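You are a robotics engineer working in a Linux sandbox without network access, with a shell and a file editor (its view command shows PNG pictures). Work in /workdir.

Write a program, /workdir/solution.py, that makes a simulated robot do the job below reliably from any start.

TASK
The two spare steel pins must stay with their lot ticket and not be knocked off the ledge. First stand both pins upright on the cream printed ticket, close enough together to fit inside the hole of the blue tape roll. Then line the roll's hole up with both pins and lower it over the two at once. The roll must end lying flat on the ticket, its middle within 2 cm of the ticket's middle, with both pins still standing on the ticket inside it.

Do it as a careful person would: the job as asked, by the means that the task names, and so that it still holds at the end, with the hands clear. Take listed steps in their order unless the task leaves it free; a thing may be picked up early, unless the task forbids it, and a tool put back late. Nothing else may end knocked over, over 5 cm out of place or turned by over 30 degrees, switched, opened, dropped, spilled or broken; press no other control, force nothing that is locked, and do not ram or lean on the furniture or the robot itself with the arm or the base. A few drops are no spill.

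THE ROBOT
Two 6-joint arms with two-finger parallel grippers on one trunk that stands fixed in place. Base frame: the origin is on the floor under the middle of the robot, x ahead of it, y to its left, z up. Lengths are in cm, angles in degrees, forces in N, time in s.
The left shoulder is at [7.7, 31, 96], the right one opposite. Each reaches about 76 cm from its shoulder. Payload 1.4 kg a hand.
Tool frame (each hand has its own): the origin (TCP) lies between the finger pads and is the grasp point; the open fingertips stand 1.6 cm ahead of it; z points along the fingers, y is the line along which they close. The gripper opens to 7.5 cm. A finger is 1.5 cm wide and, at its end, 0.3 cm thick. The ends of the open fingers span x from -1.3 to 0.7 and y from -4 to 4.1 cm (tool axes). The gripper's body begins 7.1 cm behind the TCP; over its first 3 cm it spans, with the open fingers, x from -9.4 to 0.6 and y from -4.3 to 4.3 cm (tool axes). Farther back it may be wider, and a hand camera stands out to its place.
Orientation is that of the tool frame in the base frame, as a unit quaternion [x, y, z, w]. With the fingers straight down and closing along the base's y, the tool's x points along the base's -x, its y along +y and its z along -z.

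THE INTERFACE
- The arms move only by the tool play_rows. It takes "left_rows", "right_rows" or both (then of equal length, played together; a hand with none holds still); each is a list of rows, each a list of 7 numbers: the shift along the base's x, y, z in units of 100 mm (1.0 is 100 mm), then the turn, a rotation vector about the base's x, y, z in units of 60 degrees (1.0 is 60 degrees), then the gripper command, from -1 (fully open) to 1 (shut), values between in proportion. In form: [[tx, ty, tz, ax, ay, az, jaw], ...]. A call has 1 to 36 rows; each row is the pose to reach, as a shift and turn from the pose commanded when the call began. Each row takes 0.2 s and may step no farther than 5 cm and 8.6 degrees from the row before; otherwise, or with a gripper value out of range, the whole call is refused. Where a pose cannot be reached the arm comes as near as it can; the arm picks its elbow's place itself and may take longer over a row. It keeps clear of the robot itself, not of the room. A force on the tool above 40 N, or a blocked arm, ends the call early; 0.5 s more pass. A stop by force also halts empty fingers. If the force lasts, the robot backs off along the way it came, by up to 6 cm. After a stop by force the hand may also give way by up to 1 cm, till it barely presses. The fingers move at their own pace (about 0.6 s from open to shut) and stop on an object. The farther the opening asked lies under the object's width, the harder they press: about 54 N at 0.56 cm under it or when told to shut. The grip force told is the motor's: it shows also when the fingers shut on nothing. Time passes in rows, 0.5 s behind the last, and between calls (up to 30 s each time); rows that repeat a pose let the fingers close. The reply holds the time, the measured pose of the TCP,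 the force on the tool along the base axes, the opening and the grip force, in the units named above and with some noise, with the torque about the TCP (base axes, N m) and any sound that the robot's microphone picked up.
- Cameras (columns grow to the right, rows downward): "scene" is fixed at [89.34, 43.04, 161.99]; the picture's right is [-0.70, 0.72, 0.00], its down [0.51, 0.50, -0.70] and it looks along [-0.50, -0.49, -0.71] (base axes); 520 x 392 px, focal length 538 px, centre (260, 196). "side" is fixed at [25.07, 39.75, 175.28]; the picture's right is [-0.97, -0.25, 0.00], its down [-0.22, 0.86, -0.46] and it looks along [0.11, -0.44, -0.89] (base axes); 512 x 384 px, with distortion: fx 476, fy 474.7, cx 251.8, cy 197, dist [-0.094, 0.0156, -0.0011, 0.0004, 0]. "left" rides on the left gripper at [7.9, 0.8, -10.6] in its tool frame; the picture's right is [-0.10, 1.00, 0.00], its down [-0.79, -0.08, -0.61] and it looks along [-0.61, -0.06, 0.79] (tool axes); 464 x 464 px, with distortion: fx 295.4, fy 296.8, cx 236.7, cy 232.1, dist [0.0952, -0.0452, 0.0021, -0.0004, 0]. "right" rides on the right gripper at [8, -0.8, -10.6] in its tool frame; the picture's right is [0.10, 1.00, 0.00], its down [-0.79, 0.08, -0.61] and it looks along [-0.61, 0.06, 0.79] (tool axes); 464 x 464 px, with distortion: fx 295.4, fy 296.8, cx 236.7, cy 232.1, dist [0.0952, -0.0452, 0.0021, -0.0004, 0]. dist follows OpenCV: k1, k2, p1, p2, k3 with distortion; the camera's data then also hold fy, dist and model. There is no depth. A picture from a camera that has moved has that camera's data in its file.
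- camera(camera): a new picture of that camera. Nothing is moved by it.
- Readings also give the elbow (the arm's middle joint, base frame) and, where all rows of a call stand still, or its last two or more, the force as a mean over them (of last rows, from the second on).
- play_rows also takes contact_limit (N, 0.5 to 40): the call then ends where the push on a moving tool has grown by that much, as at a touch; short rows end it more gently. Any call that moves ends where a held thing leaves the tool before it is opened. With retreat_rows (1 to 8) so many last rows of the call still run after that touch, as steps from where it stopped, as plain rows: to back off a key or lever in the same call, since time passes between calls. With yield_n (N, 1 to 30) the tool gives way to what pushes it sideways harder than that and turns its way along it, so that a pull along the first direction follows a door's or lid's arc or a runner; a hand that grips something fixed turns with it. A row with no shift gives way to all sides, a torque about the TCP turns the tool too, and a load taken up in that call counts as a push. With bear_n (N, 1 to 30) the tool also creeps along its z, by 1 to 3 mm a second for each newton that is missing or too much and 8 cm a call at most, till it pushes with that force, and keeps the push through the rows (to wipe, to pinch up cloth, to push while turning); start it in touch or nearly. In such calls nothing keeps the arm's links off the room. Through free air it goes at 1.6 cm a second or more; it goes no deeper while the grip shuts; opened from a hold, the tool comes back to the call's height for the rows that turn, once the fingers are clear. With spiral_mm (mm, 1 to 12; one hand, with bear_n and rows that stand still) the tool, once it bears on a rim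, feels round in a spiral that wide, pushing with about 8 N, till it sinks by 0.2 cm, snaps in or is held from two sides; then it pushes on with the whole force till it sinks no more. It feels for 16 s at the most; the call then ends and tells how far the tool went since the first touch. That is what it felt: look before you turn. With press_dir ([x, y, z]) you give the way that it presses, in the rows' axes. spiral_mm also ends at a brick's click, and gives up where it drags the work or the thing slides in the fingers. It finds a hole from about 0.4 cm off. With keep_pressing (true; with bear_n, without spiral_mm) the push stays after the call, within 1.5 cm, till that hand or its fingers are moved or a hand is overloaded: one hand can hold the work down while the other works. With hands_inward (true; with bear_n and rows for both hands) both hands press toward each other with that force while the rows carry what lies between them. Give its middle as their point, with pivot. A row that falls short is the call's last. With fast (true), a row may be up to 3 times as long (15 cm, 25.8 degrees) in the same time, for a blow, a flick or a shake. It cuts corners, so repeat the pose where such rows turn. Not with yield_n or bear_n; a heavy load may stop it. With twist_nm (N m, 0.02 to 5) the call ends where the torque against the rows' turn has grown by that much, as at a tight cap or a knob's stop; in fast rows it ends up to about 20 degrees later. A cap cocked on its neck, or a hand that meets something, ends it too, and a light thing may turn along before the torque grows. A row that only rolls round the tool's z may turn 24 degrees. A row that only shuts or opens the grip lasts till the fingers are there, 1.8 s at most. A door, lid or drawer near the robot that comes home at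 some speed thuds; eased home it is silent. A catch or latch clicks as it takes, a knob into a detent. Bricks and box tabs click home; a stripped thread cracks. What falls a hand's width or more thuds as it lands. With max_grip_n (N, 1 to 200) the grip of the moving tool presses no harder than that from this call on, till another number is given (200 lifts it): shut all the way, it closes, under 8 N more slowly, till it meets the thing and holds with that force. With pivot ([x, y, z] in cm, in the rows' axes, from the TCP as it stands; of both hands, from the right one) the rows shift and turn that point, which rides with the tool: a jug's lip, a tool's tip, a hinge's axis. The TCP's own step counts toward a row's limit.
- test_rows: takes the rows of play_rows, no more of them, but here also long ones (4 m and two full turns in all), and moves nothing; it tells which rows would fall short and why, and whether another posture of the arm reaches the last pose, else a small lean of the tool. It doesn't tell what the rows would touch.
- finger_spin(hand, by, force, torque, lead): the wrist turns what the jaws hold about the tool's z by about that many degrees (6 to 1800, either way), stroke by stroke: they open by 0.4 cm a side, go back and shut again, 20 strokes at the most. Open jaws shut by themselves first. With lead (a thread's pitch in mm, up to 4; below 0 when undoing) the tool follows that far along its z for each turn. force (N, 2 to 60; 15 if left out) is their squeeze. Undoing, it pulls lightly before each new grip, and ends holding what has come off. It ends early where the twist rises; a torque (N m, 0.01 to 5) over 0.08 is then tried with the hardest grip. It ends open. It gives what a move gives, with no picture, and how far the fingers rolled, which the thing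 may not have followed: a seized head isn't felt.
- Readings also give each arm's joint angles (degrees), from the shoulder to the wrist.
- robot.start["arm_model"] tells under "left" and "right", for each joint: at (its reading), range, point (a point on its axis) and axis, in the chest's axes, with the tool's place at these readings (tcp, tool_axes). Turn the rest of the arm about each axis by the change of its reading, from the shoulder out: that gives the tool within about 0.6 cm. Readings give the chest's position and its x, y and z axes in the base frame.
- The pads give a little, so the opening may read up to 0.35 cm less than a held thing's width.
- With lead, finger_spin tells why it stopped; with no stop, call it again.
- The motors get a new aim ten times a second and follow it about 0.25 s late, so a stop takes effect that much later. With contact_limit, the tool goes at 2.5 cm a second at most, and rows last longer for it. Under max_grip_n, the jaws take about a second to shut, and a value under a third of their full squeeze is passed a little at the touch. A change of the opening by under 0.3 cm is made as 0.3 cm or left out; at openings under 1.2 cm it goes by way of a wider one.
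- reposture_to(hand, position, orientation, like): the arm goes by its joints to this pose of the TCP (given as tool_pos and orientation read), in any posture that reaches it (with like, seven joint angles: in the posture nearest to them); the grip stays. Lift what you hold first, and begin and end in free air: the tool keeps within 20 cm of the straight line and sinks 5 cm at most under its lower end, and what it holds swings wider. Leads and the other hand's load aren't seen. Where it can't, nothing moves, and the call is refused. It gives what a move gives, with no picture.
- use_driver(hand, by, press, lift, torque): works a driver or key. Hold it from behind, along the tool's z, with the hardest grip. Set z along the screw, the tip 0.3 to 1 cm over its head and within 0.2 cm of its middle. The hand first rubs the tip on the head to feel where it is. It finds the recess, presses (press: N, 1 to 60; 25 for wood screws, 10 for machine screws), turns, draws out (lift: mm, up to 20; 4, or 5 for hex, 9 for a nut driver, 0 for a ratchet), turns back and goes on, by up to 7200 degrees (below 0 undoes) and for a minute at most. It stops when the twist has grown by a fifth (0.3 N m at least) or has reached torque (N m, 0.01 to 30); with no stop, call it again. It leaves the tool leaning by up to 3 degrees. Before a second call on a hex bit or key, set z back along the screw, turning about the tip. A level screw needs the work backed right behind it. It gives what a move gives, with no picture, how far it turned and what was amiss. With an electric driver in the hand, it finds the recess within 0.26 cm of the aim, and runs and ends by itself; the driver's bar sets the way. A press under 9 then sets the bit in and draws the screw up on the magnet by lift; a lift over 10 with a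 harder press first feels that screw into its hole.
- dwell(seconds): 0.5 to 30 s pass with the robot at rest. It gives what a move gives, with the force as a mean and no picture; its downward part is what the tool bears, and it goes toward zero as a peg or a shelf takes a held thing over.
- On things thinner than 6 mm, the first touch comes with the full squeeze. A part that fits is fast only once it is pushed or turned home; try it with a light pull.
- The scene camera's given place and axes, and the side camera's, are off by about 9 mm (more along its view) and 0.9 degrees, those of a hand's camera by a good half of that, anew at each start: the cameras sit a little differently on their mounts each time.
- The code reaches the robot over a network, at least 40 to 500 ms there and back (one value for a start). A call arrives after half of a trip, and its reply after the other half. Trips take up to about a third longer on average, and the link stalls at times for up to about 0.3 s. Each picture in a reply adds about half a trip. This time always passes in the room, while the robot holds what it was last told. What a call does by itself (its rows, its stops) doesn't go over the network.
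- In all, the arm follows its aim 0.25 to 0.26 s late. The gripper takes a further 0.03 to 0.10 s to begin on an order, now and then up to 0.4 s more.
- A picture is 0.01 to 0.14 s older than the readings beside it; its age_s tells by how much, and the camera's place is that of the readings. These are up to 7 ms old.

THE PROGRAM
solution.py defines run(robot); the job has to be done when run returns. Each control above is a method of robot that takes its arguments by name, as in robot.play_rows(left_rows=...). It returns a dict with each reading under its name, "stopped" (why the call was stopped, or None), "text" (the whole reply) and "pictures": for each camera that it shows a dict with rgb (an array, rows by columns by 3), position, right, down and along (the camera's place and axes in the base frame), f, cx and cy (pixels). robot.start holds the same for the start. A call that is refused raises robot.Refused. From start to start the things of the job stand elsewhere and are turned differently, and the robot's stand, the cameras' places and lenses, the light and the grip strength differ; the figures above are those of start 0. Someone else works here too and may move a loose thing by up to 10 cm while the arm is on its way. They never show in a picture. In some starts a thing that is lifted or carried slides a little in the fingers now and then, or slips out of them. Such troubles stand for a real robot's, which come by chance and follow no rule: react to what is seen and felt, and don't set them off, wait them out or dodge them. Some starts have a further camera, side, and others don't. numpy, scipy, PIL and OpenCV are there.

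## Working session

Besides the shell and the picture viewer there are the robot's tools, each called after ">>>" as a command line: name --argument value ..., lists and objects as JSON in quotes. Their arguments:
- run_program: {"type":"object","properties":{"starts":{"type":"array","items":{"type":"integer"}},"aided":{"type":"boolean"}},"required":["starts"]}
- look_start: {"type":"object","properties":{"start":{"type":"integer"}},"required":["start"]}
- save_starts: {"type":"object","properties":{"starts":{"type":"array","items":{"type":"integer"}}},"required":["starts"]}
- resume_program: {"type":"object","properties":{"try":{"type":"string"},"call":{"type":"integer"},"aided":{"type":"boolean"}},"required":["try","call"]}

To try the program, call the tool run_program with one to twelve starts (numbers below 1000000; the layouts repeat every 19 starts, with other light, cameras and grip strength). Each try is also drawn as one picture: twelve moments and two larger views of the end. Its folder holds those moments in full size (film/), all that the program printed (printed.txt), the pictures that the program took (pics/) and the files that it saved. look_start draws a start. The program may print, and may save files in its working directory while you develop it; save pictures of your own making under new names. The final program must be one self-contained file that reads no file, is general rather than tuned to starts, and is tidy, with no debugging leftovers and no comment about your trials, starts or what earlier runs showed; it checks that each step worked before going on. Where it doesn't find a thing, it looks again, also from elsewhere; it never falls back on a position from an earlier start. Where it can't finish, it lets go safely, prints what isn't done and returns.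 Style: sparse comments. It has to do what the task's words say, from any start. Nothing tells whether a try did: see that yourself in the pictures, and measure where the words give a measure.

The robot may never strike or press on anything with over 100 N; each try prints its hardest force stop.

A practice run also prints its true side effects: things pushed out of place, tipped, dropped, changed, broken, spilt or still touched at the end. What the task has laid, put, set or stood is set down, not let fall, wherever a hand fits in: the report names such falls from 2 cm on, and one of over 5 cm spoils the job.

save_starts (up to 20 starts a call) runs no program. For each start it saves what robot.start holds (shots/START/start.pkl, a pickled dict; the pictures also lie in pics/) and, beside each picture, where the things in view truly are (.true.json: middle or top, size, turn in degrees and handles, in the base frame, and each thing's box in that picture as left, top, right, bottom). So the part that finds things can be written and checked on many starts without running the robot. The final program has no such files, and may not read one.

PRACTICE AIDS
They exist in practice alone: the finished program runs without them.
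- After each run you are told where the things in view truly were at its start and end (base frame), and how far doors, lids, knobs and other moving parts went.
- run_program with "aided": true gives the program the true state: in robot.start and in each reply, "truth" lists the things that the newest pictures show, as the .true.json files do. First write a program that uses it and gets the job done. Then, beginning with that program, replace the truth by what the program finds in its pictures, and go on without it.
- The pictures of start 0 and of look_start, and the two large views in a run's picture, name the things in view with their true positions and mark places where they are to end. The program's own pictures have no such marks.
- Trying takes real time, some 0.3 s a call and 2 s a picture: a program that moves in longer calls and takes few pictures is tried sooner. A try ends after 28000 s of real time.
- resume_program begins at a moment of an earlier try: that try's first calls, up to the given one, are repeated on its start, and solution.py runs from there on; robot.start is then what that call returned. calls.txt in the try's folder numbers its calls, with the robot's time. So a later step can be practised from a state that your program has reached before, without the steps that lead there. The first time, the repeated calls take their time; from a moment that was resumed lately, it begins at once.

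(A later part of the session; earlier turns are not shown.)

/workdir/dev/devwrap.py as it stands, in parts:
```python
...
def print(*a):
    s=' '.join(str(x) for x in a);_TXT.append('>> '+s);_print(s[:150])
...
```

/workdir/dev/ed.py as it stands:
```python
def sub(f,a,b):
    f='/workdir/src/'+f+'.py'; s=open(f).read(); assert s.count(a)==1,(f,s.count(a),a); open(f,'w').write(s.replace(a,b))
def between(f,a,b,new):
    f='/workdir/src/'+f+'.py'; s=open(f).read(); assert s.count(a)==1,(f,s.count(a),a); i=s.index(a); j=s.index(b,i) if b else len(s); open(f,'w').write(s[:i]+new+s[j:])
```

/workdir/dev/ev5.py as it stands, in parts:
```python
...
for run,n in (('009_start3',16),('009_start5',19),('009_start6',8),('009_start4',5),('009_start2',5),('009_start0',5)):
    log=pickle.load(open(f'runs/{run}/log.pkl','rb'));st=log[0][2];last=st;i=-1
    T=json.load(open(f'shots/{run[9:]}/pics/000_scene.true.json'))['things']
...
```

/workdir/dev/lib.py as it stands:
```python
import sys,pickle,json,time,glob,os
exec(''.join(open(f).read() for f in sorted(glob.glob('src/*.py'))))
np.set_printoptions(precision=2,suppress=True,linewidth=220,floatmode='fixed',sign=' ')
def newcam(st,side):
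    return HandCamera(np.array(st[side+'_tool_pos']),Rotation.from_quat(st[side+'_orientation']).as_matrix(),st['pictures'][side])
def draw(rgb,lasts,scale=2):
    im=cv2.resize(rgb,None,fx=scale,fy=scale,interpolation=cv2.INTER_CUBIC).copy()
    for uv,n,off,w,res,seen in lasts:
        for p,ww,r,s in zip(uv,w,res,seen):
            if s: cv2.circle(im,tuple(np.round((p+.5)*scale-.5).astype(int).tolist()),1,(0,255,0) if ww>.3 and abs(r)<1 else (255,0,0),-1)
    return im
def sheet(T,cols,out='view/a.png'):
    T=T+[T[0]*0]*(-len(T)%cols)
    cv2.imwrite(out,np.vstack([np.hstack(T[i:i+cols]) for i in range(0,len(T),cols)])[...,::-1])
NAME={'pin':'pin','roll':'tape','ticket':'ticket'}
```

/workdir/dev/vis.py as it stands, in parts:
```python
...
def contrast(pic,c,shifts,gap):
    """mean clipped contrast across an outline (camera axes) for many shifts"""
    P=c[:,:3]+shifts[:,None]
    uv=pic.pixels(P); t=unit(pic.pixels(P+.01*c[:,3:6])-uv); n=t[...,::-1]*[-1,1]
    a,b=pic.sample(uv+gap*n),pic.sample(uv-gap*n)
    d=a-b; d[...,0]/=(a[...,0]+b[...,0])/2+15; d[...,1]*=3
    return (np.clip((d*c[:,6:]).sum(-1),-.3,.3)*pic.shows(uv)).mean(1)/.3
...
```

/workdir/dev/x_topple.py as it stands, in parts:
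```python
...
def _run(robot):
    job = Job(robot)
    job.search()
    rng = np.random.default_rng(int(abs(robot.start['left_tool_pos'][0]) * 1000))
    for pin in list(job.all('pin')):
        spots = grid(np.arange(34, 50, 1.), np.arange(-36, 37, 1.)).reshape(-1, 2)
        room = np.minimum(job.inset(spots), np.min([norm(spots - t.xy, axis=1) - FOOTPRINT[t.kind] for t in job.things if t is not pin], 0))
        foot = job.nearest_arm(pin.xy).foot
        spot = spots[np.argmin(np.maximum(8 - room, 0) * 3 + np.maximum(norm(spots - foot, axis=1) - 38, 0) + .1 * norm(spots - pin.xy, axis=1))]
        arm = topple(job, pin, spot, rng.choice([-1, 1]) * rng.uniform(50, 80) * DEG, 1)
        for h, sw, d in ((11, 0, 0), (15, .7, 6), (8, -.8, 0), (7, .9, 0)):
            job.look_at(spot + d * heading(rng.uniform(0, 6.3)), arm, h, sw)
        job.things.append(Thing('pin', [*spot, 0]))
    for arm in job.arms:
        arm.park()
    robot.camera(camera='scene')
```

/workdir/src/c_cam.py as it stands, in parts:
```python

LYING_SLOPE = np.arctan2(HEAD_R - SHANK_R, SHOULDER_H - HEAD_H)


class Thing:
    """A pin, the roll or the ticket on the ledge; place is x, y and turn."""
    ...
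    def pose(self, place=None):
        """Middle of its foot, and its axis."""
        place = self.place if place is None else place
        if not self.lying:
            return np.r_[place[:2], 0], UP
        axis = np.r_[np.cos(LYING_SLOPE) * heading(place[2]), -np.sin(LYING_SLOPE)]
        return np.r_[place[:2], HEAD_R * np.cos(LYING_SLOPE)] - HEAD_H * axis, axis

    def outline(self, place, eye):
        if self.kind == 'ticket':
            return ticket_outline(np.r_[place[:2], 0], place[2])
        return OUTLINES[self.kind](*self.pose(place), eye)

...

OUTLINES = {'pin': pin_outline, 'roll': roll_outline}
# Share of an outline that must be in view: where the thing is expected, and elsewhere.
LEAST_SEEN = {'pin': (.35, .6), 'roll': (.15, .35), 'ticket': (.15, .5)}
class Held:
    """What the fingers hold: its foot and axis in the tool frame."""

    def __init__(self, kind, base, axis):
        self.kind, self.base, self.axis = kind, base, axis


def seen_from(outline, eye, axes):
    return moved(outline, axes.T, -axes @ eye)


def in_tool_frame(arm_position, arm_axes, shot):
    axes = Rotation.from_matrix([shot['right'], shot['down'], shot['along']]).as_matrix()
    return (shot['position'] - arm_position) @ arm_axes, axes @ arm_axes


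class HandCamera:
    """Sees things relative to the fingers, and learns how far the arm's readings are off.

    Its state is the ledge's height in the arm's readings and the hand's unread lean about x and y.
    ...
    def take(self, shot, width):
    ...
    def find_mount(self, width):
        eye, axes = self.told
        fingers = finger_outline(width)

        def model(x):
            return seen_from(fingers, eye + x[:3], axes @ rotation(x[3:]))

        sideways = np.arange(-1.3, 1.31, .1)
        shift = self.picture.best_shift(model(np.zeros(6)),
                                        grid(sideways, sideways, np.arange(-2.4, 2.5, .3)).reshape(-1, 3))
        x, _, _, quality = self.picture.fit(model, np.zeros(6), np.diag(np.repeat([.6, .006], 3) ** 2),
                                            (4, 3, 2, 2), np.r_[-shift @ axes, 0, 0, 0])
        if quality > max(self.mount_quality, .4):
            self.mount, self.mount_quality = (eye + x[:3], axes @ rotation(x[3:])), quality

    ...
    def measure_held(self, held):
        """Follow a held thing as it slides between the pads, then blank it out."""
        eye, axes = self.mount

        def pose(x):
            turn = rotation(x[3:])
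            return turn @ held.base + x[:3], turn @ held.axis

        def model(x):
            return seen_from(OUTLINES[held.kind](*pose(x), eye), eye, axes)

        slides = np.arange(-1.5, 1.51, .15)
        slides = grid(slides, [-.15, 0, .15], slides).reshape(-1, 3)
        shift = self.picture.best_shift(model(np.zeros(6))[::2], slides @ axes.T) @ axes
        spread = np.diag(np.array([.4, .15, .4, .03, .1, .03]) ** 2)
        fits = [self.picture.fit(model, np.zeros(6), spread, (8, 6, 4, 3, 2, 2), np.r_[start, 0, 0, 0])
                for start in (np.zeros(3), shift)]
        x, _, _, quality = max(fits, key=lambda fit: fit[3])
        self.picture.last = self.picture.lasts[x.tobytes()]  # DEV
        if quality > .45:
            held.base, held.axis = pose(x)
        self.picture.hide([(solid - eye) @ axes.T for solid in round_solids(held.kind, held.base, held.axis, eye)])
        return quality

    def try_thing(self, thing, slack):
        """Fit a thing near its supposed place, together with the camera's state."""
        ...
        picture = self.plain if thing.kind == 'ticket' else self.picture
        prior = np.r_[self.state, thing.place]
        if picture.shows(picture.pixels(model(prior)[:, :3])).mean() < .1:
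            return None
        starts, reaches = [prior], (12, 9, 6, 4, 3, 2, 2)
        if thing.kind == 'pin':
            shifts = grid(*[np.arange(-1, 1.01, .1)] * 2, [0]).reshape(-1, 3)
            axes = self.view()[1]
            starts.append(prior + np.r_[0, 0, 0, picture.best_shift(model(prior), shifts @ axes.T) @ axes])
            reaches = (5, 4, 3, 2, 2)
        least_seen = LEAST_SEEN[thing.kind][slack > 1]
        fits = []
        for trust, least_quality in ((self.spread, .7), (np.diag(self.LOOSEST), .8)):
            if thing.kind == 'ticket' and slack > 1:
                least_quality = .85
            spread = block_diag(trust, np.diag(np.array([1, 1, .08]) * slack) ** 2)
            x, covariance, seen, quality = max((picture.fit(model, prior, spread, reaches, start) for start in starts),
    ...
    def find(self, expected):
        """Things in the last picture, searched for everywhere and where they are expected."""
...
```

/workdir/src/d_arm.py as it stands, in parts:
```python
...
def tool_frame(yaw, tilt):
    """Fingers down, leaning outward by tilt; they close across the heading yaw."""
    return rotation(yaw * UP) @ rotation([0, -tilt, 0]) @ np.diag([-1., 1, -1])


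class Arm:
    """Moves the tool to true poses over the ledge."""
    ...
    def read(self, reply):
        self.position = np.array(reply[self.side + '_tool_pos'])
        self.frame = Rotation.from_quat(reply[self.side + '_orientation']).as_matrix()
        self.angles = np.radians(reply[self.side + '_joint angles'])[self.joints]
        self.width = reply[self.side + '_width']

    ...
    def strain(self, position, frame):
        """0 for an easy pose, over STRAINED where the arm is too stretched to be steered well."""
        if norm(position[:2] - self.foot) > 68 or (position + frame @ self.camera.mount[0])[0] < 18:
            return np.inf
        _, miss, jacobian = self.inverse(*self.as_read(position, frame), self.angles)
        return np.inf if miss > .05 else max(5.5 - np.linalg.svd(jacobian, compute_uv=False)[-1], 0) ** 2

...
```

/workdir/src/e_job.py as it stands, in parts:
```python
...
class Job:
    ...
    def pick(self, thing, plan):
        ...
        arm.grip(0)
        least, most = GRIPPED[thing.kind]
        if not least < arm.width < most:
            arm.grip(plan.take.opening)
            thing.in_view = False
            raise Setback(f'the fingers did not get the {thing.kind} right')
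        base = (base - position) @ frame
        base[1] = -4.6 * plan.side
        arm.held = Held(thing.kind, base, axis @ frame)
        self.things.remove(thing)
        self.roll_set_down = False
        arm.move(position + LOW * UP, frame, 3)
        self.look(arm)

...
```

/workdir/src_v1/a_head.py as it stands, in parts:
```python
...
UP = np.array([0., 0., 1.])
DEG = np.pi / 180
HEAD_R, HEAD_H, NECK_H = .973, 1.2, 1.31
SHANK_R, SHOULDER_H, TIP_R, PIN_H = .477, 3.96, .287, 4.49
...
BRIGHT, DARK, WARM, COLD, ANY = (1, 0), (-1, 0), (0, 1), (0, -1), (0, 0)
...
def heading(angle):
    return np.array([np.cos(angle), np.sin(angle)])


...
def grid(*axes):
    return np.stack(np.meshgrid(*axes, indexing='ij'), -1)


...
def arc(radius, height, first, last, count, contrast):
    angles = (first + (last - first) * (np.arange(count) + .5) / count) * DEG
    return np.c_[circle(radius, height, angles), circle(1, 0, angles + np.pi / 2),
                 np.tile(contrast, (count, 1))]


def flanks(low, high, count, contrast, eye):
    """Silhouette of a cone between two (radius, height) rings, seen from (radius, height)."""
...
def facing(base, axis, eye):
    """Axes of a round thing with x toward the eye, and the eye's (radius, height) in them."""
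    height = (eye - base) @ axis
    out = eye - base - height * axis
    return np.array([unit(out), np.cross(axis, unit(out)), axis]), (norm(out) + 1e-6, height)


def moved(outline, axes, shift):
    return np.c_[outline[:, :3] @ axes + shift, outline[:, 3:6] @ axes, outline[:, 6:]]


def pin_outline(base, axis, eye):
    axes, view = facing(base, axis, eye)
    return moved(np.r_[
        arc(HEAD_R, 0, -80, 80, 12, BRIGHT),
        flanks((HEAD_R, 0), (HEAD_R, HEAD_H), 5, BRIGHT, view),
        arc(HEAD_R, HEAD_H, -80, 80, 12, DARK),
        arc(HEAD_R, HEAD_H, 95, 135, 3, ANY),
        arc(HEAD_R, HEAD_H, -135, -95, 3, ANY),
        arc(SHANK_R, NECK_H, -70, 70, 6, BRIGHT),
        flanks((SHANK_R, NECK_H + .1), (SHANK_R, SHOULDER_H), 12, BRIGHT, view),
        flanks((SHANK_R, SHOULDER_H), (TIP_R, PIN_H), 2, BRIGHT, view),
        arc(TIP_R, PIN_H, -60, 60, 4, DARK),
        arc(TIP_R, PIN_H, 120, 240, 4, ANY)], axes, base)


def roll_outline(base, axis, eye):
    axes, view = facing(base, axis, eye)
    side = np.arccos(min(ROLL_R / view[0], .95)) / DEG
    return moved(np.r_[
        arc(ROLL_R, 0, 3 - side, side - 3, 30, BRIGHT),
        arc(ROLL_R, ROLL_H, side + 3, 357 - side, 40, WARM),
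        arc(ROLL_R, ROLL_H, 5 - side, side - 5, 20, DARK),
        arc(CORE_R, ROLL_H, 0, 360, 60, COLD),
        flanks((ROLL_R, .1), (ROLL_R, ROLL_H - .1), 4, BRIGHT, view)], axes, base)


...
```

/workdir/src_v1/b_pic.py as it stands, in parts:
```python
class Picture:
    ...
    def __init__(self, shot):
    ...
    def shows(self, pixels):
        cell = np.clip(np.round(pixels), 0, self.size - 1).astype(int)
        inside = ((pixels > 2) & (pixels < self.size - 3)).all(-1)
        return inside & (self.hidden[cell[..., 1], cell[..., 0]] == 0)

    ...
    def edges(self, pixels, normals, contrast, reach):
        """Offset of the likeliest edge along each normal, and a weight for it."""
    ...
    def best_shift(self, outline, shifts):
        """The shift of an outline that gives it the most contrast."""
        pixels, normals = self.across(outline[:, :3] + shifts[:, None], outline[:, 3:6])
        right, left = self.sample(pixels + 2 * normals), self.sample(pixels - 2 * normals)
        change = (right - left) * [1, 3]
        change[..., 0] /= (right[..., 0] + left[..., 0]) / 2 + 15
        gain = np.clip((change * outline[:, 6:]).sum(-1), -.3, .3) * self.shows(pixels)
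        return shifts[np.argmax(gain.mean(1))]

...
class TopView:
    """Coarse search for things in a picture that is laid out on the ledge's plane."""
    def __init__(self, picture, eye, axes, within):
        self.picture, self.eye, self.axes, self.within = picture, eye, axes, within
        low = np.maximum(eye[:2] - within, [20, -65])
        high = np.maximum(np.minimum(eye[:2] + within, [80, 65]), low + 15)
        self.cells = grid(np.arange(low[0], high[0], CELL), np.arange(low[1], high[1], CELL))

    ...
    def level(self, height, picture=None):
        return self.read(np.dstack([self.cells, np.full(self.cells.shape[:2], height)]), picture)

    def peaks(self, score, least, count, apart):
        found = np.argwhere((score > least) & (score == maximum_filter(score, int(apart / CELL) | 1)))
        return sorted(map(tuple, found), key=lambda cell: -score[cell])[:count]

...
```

View /workdir/view/a.png

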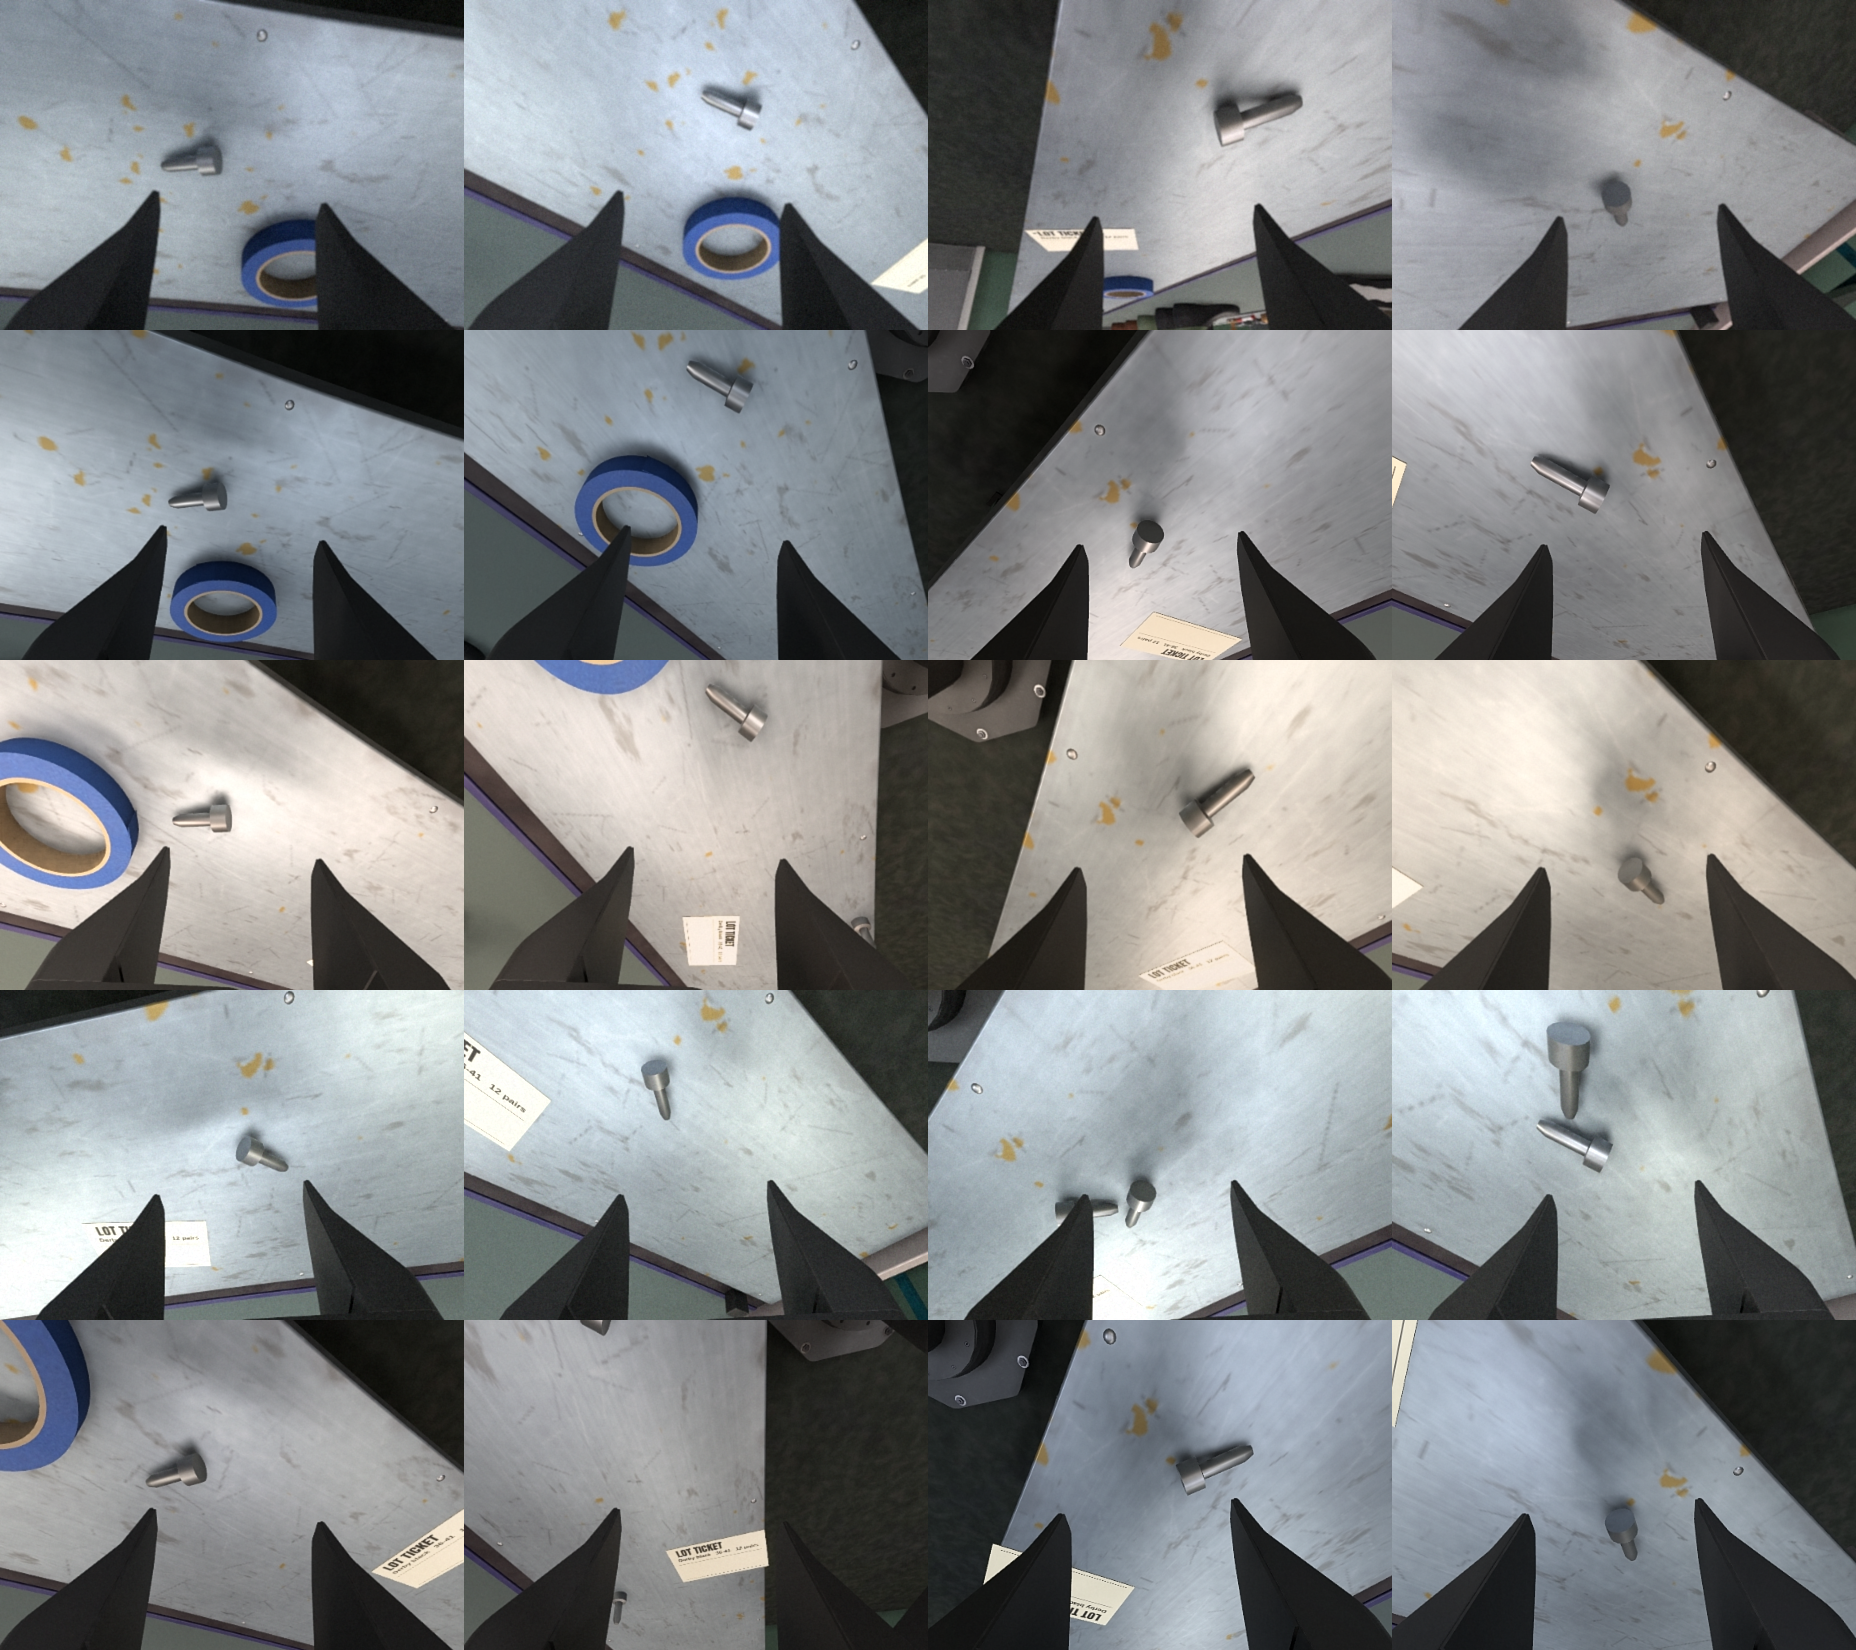

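```bash
cd /workdir && cat > /tmp/t.py <<'EOF'
exec(open('dev/lib.py').read())
class R: pass
r=R();r.start=pickle.load(open('shots/0/start.pkl','rb'));a=Arm(r,'left')
for tilt,z in ((42,1.7),(20,1.7),(-38,1.9),(-42,3),(-42,8)):
    print('tilt',tilt,z)
    for sw in range(-150,151,15):
        ok=[]
        for d in range(28,68,2):
            p=np.r_[a.foot+d*heading(-.3),z];F=tool_frame(-.3+sw*DEG,tilt*DEG)
            if a.strain(p,F)<4.25: ok.append(d)
        print(' %d:%s'%(sw,'%d-%d'%(ok[0],ok[-1]) if ok else 'x'),end='')
    print()
EOF
python /tmp/t.py
```

```text
tilt 42 1.7
 -150:x -135:x -120:x -105:x -90:28-48 -75:28-52 -60:28-56 -45:28-60 -30:28-62 -15:28-64 0:28-64 15:28-64 30:28-62 45:28-60 60:28-56 75:28-52 90:28-48 105:x 120:x 135:x 150:x
tilt 20 1.7
 -150:x -135:x -120:x -105:28-50 -90:28-50 -75:28-52 -60:28-52 -45:28-54 -30:28-54 -15:28-54 0:28-54 15:28-54 30:28-54 45:28-54 60:28-52 75:28-52 90:28-50 105:28-50 120:x 135:x 150:x
tilt -38 1.9
 -150:x -135:28-30 -120:28-58 -105:28-52 -90:28-46 -75:28-42 -60:28-38 -45:28-34 -30:28-32 -15:28-30 0:28-30 15:28-30 30:28-32 45:28-34 60:28-38 75:28-42 90:28-46 105:28-52 120:28-58 135:28-30 150:x
tilt -42 3
 -150:x -135:28-32 -120:28-58 -105:28-52 -90:28-46 -75:28-42 -60:28-36 -45:28-32 -30:28-30 -15:28-28 0:28-28 15:28-28 30:28-30 45:28-32 60:28-36 75:28-42 90:28-46 105:28-52 120:28-58 135:28-32 150:x
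tilt -42 8
 -150:x -135:28-32 -120:28-58 -105:28-52 -90:28-46 -75:28-40 -60:28-34 -45:28-30 -30:x -15:x 0:x 15:x 30:x 45:28-30 60:28-34 75:28-40 90:28-46 105:28-52 120:28-58 135:28-32 150:x
```

```bash
cd /workdir && python - <<'EOF'
exec(open('dev/ed.py').read())
sub('a_head','''def roll_outline(''','''def pin_silhouette(base, axis, eye):
    """A pin seen from any side, without its inner edges."""
    axes, view = facing(base, axis, eye)
    rims = np.r_[arc(HEAD_R, 0, -80, 80, 14, BRIGHT), arc(HEAD_R, HEAD_H, 95, 140, 5, BRIGHT),
                 arc(HEAD_R, HEAD_H, -140, -95, 5, BRIGHT), arc(TIP_R, PIN_H, 110, 250, 4, BRIGHT)]
    rims[:, [0, 3]] *= np.where(view[1] < rims[:, 2:3], -1, 1)
    return moved(np.r_[rims, flanks((HEAD_R, 0), (HEAD_R, HEAD_H), 6, BRIGHT, view),
                       flanks((SHANK_R, 2.1), (SHANK_R, SHOULDER_H), 10, BRIGHT, view),
                       flanks((SHANK_R, SHOULDER_H), (TIP_R, PIN_H), 3, BRIGHT, view)], axes, base)


def roll_outline(''')
sub('b_pic','''        """The shift of an outline that gives it the most contrast."""''','''        """The shift of an outline that gives it the most contrast, and that contrast."""''')
sub('b_pic','''        gain = np.clip((change * outline[:, 6:]).sum(-1), -.3, .3) * self.shows(pixels)
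        return shifts[np.argmax(gain.mean(1))]''','''        gain = (np.clip((change * outline[:, 6:]).sum(-1), -.3, .3) * self.shows(pixels)).mean(1)
        return shifts[np.argmax(gain)], gain.max()''')
sub('c_cam',"        shift = self.picture.best_shift(model(np.zeros(6)),\n                                        grid(sideways, sideways, np.arange(-2.4, 2.5, .3)).reshape(-1, 3))","        shifts = grid(sideways, sideways, np.arange(-2.4, 2.5, .3)).reshape(-1, 3)\n        shift = self.picture.best_shift(model(np.zeros(6)), shifts)[0]")
sub('c_cam',"slides @ axes.T) @ axes","slides @ axes.T)[0] @ axes")
sub('c_cam',"shifts @ axes.T) @ axes])","shifts @ axes.T)[0] @ axes])")
open('/workdir/src/b_pic.py','a').write('''
    def fallen_pins(self):
        """Small dark patches, each with the place and turn at which a lying pin fits it best."""
        light, warmth, seen = self.level(.7)
        light = cv2.erode(light, np.ones((3, 3), np.uint8))
        ground = cv2.morphologyEx(light, cv2.MORPH_CLOSE, cv2.getStructuringElement(cv2.MORPH_ELLIPSE, (15, 15)))
        dark = np.minimum(ground - light, .6) * (ground > self.picture.lit) * cv2.erode(seen, np.ones((5, 5), np.uint8))
        shifts = grid(*[np.arange(-1.6, 1.7, .2)] * 2, [0]).reshape(-1, 3) @ self.axes.T
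        found = []
        for cell in self.peaks(cv2.GaussianBlur(dark, (0, 0), 3), .1, 8, 4):
            options = []
            for turn in np.arange(0, 360, 15) * DEG:
                place = np.r_[self.cells[cell] - .4 * heading(turn), turn]
                outline = seen_from(pin_silhouette(*lying_pose(place), self.eye), self.eye, self.axes)
                shift, gain = self.picture.best_shift(outline[::2], shifts)
                options.append((gain, place + shift @ self.axes))
            found.append(max(options, key=lambda option: option[0]))
        return sorted(found, key=lambda option: -option[0])[:3]
''')
sub('c_cam','''

LYING_SLOPE = np.arctan2(HEAD_R - SHANK_R, SHOULDER_H - HEAD_H)
''','')
between('c_cam',"        if not self.lying:\n            return np.r_[place","    def outline",'''        return lying_pose(place) if self.lying else (np.r_[place[:2], 0], UP)

''')
sub('c_cam',"        return OUTLINES[self.kind](*self.pose(place), eye)","        return round_outline(self, *self.pose(place), eye)")
sub('c_cam',"OUTLINES = {'pin': pin_outline, 'roll': roll_outline}\n",'''def round_outline(thing, base, axis, eye):
    outline = roll_outline if thing.kind == 'roll' else pin_silhouette if thing.lying else pin_outline
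    return outline(base, axis, eye)


''')
sub('c_cam',"OUTLINES[held.kind](*pose(x), eye)","round_outline(held, *pose(x), eye)")
sub('c_cam','''    def __init__(self, kind, base, axis):
        self.kind, self.base, self.axis = kind, base, axis''','''    def __init__(self, thing, base, axis):
        self.kind, self.lying, self.base, self.axis = thing.kind, thing.lying, base, axis''')
sub('e_job',"Held(thing.kind, base","Held(thing, base")
sub('c_cam','''def seen_from(outline, eye, axes):
    return moved(outline, axes.T, -axes @ eye)


''','')
sub('a_head','''def pin_outline(''','''def seen_from(outline, eye, axes):
    return moved(outline, axes.T, -axes @ eye)


def lying_pose(place):
    """Foot and axis of a fallen pin, which rests on the rims of its head and of its shank."""
    slope = np.arctan2(HEAD_R - SHANK_R, SHOULDER_H - HEAD_H)
    axis = np.r_[np.cos(slope) * heading(place[2]), -np.sin(slope)]
    return np.r_[place[:2], HEAD_R * np.cos(slope)] - HEAD_H * axis, axis


def pin_outline(''')
EOF
cat > dev/ev7.py <<'EOF'
exec(open('dev/lib.py').read())
T=[]
for run in sys.argv[1:]:
    log=pickle.load(open(f'runs/{run}/log.pkl','rb'));st=log[0][2];last=st;i=-1
    for nn,k,r in log[1:]:
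        if 'left_tool_pos' in r:last=r
        if nn!='camera':continue
        i+=1;side=k['camera']
        if not r.get('tag','').endswith('look_at'): continue
        cam=newcam(st,side);cam.take(st['pictures'][side],7.49);cam.take(r['pictures'][side],last[side+'_width'])
        F=cam.find([]);tr=[(np.array(t['centre'][:2]),t['tilt']>50) for t in r['truth'] if 'pin' in t['name']]
        lab=lambda xy:(lambda d,l:('L' if l else 'S') if d<4 else '-')(*min([(norm(c-xy),l) for c,l in tr]+[(99,0)]))
        s='%s %2d %s stand:'%(run[4:],i,r['tag'][:4])
        best={}
        for t in cam.trace:
            if t[0]=='pin' and t[3]>.6: best[lab(t[2][3:5])]=max(best.get(lab(t[2][3:5]),0),t[4])
        s+=' '.join('%s%.2f'%kv for kv in best.items())+' | lying:'
        cam.trace=[];t0=time.time();eye,A=cam.view()
        for g,p in TopView(cam.picture,eye,A,np.clip(2.3*eye[2],22,38)).fallen_pins():
            n=len(cam.trace);cam.try_thing(Thing('pin',p,True),3)
            if len(cam.trace)>n:
                t=max(cam.trace[n:],key=lambda t:t[4]);s+=' %s g%.2f q%.2f/%.2f'%(lab(t[2][3:5]),g,t[4],t[3])
        print(s,'%.1fs'%(time.time()-t0))
        if r['tag'].startswith('_run'): T.append(draw(r['pictures'][side]['rgb'],[t[-1] for t in cam.trace if t[4]>.5],1)[:330])
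sheet(T[:24],4)
EOF
python dev/ev7.py 012_start0 012_start1 012_start5 012_start9 012_start14
```

```text
start0  1 sear stand:S0.95 -0.37 | lying: - g0.17 q0.65/1.00 0.1s
start0  2 sear stand:-0.21 | lying: - g0.23 q0.53/1.00 - g0.21 q0.44/1.00 - g0.19 q0.40/1.00 0.4s
start0  3 sear stand:S0.80 -0.28 | lying: - g0.12 q0.71/0.65 - g0.10 q0.65/0.71 - g0.08 q0.39/0.80 0.3s
start0  4 topp stand:S0.81 -0.29 | lying: - g0.17 q0.71/1.00 - g0.06 q0.39/0.67 0.2s
start0 11 _run stand:L0.29 -0.19 | lying: L g0.26 q0.67/1.00 - g0.07 q0.61/0.59 0.2s
start0 12 _run stand:L0.30 -0.27 | lying: - g0.18 q0.31/1.00 L g0.17 q0.53/1.00 0.2s
start0 13 _run stand:L0.26 -0.28 | lying: L g0.20 q0.82/1.00 - g0.09 q0.55/0.65 0.2s
start0 14 _run stand:L0.30 -0.44 | lying: - g0.25 q0.57/1.00 - g0.19 q0.59/0.80 L g0.19 q0.48/1.00 0.4s
start0 15 topp stand:S0.78 -0.35 | lying: - g0.13 q0.62/0.73 - g0.06 q0.39/0.71 0.2s
start0 21 _run stand:-0.29 L0.21 | lying: L g0.21 q0.86/1.00 - g0.12 q0.64/1.00 0.2s
start0 22 _run stand:-0.28 L0.29 | lying: L g0.26 q0.84/1.00 - g0.05 q0.24/1.00 0.2s
start0 23 _run stand:L0.27 -0.29 | lying: L g0.22 q0.44/1.00 - g0.04 q0.14/1.00 0.2s
start0 24 _run stand:L0.28 -0.27 | lying: L g0.23 q0.80/1.00 - g0.04 q0.18/1.00 - g0.03 q0.06/1.00 0.3s
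start1  1 sear stand:-0.41 | lying: - g0.18 q0.75/1.00 - g0.18 q0.54/1.00 - g0.18 q0.44/1.00 0.5s
start1  2 sear stand:-0.24 | lying: - g0.19 q0.35/1.00 - g0.16 q0.39/0.95 - g0.16 q0.32/1.00 0.5s
start1  3 sear stand:S0.85 -0.22 | lying: - g0.19 q0.43/1.00 - g0.16 q0.34/1.00 0.2s
start1  4 sear stand:S0.89 -0.28 | lying: - g0.19 q0.31/1.00 - g0.18 q0.38/1.00 0.3s
start1  5 sear stand:S0.90 -0.14 | lying: - g0.15 q0.71/0.70 S g0.06 q0.25/0.82 0.3s
start1  6 topp stand:S0.86 -0.27 | lying: - g0.21 q0.44/1.00 - g0.19 q0.41/1.00 - g0.18 q0.33/1.00 0.4s
start1 13 _run stand:L0.33 -0.16 | lying: L g0.25 q0.63/1.00 0.1s
start1 14 _run stand:L0.29 -0.29 | lying: - g0.18 q0.44/1.00 L g0.14 q0.37/1.00 - g0.10 q0.44/0.64 0.4s
start1 15 _run stand:L0.18 -0.26 | lying: L g0.27 q0.92/1.00 - g0.16 q0.59/0.67 0.2s
start1 16 _run stand:L0.35 -0.24 | lying: L g0.20 q0.53/1.00 - g0.11 q0.18/1.00 - g0.07 q0.31/1.00 0.4s
start1 17 topp stand:S0.91 -0.21 | lying: - g0.21 q0.65/1.00 0.1s
start1 22 _run stand:-0.13 L0.30 | lying: L g0.22 q0.90/1.00 - g0.21 q0.56/0.95 - g0.19 q0.58/1.00 0.4s
start1 23 _run stand:L0.31 -0.37 | lying: L g0.19 q0.49/1.00 - g0.16 q0.55/1.00 0.2s
start1 24 _run stand:-0.31 L0.32 | lying: L g0.29 q0.97/1.00 - g0.15 q0.54/0.56 - g0.06 q0.50/0.70 0.3s
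start1 25 _run stand:L0.27 -0.28 | lying: - g0.18 q0.64/1.00 L g0.18 q0.55/1.00 0.2s
start5  1 sear stand:-0.36 | lying: - g0.20 q0.39/1.00 - g0.19 q0.36/1.00 - g0.14 q0.32/1.00 0.3s
start5  2 sear stand:-0.22 | lying: - g0.18 q0.36/1.00 0.1s
start5  3 sear stand:S0.85 -0.15 | lying: 0.0s
start5  4 sear stand:S0.87 -0.34 | lying: - g0.09 q0.40/0.97 0.1s
start5  5 topp stand:S0.85 -0.09 | lying: 0.0s
start5 11 _run stand:L0.35 -0.25 | lying: L g0.23 q0.70/1.00 0.1s
start5 12 _run stand:-0.17 L0.29 | lying: - g0.15 q0.40/1.00 L g0.13 q0.42/1.00 - g0.12 q0.31/1.00 0.3s
start5 13 _run stand:L0.15 -0.18 | lying: L g0.19 q0.98/1.00 - g0.14 q0.66/0.48 0.2s
start5 14 _run stand:-0.32 L0.27 | lying: L g0.18 q0.63/1.00 - g0.13 q0.39/1.00 - g0.11 q0.25/1.00 0.3s
start5 15 topp stand:S0.84 -0.39 | lying: - g0.10 q0.53/0.82 0.1s
start5 22 _run stand:L0.32 -0.19 | lying: L g0.23 q0.50/1.00 - g0.06 q0.21/1.00 0.2s
start5 23 _run stand:L0.28 -0.20 | lying: L g0.28 q0.91/1.00 0.1s
start5 24 _run stand:L0.25 -0.38 | lying: L g0.18 q0.39/1.00 - g0.15 q0.57/0.68 - g0.14 q0.60/1.00 0.4s
start5 25 _run stand:-0.32 L0.23 | lying: L g0.22 q0.85/1.00 - g0.05 q0.23/1.00 0.2s
start9  1 sear stand:-0.34 | lying: - g0.20 q0.43/1.00 - g0.19 q0.38/1.00 - g0.18 q0.49/1.00 0.3s
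start9  2 sear stand:-0.24 | lying: - g0.20 q0.54/1.00 - g0.18 q0.58/1.00 - g0.16 q0.39/1.00 0.3s
start9  3 sear stand:S0.93 -0.40 | lying: - g0.19 q0.42/1.00 - g0.07 q0.26/0.82 0.2s
start9  4 sear stand:S0.91 -0.38 | lying: - g0.15 q0.45/1.00 0.1s
start9  5 topp stand:S0.92 -0.38 | lying: - g0.25 q0.50/1.00 - g0.17 q0.39/1.00 - g0.10 q0.26/1.00 0.3s
start9 13 _run stand:-0.29 L0.34 | lying: L g0.24 q0.86/1.00 - g0.20 q0.57/1.00 - g0.10 q1.00/0.18 0.3s
start9 14 _run stand:-0.33 L0.46 | lying: L g0.29 q0.95/1.00 - g0.16 q0.37/1.00 - g0.08 q0.40/0.89 0.3s
start9 15 _run stand:L0.31 -0.43 | lying: L g0.19 q0.46/1.00 - g0.16 q0.69/1.00 - g0.15 q0.67/0.65 0.5s
start9 16 _run stand:L0.41 -0.30 | lying: L g0.25 q0.89/1.00 - g0.17 q0.38/0.92 - g0.14 q0.59/1.00 0.4s
start9 17 topp stand:S0.91 -0.31 | lying: - g0.14 q0.63/1.00 0.1s
start9 25 _run stand:L0.31 -0.29 | lying: - g0.22 q0.35/1.00 L g0.22 q0.86/1.00 L g0.21 q0.53/1.00 0.4s
start9 26 _run stand:L0.54 -0.41 | lying: L g0.22 q0.50/1.00 - g0.19 q0.45/1.00 - g0.15 q0.46/1.00 0.4s
start9 27 _run stand:L0.41 -0.18 | lying: L g0.28 q0.94/1.00 L g0.18 q0.68/0.73 - g0.15 q0.54/0.62 0.4s
start9 28 _run stand:L0.36 -0.23 | lying: L g0.18 q0.41/1.00 - g0.15 q0.39/0.94 0.2s
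start14  1 sear stand:S0.96 -0.43 | lying: - g0.17 q0.47/1.00 - g0.15 q0.51/0.89 0.2s
start14  2 sear stand:-0.25 | lying: - g0.20 q0.37/1.00 0.1s
start14  3 topp stand:S0.85 -0.34 | lying: - g0.09 q0.34/1.00 0.1s
start14  9 _run stand:L0.33 -0.36 | lying: L g0.22 q0.86/1.00 - g0.21 q0.49/1.00 - g0.15 q0.42/0.92 0.4s
start14 10 _run stand:L0.07 -0.40 | lying: - g0.15 q0.56/1.00 - g0.13 q0.30/1.00 0.2s
start14 11 _run stand:L0.32 -0.15 | lying: L g0.25 q0.92/1.00 0.1s
start14 12 _run stand:L0.34 -0.16 | lying: L g0.18 q0.50/1.00 0.1s
start14 13 topp stand:S0.91 -0.23 | lying: - g0.19 q0.37/1.00 - g0.18 q0.32/1.00 - g0.16 q0.39/1.00 0.3s
start14 20 _run stand:-0.24 L0.31 | lying: L g0.23 q0.92/1.00 - g0.22 q0.45/1.00 - g0.12 q0.63/0.86 0.3s
start14 21 _run stand:L0.47 -0.31 | lying: - g0.20 q0.44/1.00 - g0.17 q0.35/1.00 L g0.16 q0.82/1.00 0.3s
start14 22 _run stand:-0.27 L0.21 | lying: L g0.18 q0.63/1.00 - g0.15 q0.69/0.53 - g0.12 q0.30/1.00 0.3s
start14 23 _run stand:L0.29 -0.23 | lying: L g0.16 q0.91/1.00 - g0.03 q0.13/1.00 0.3s
```

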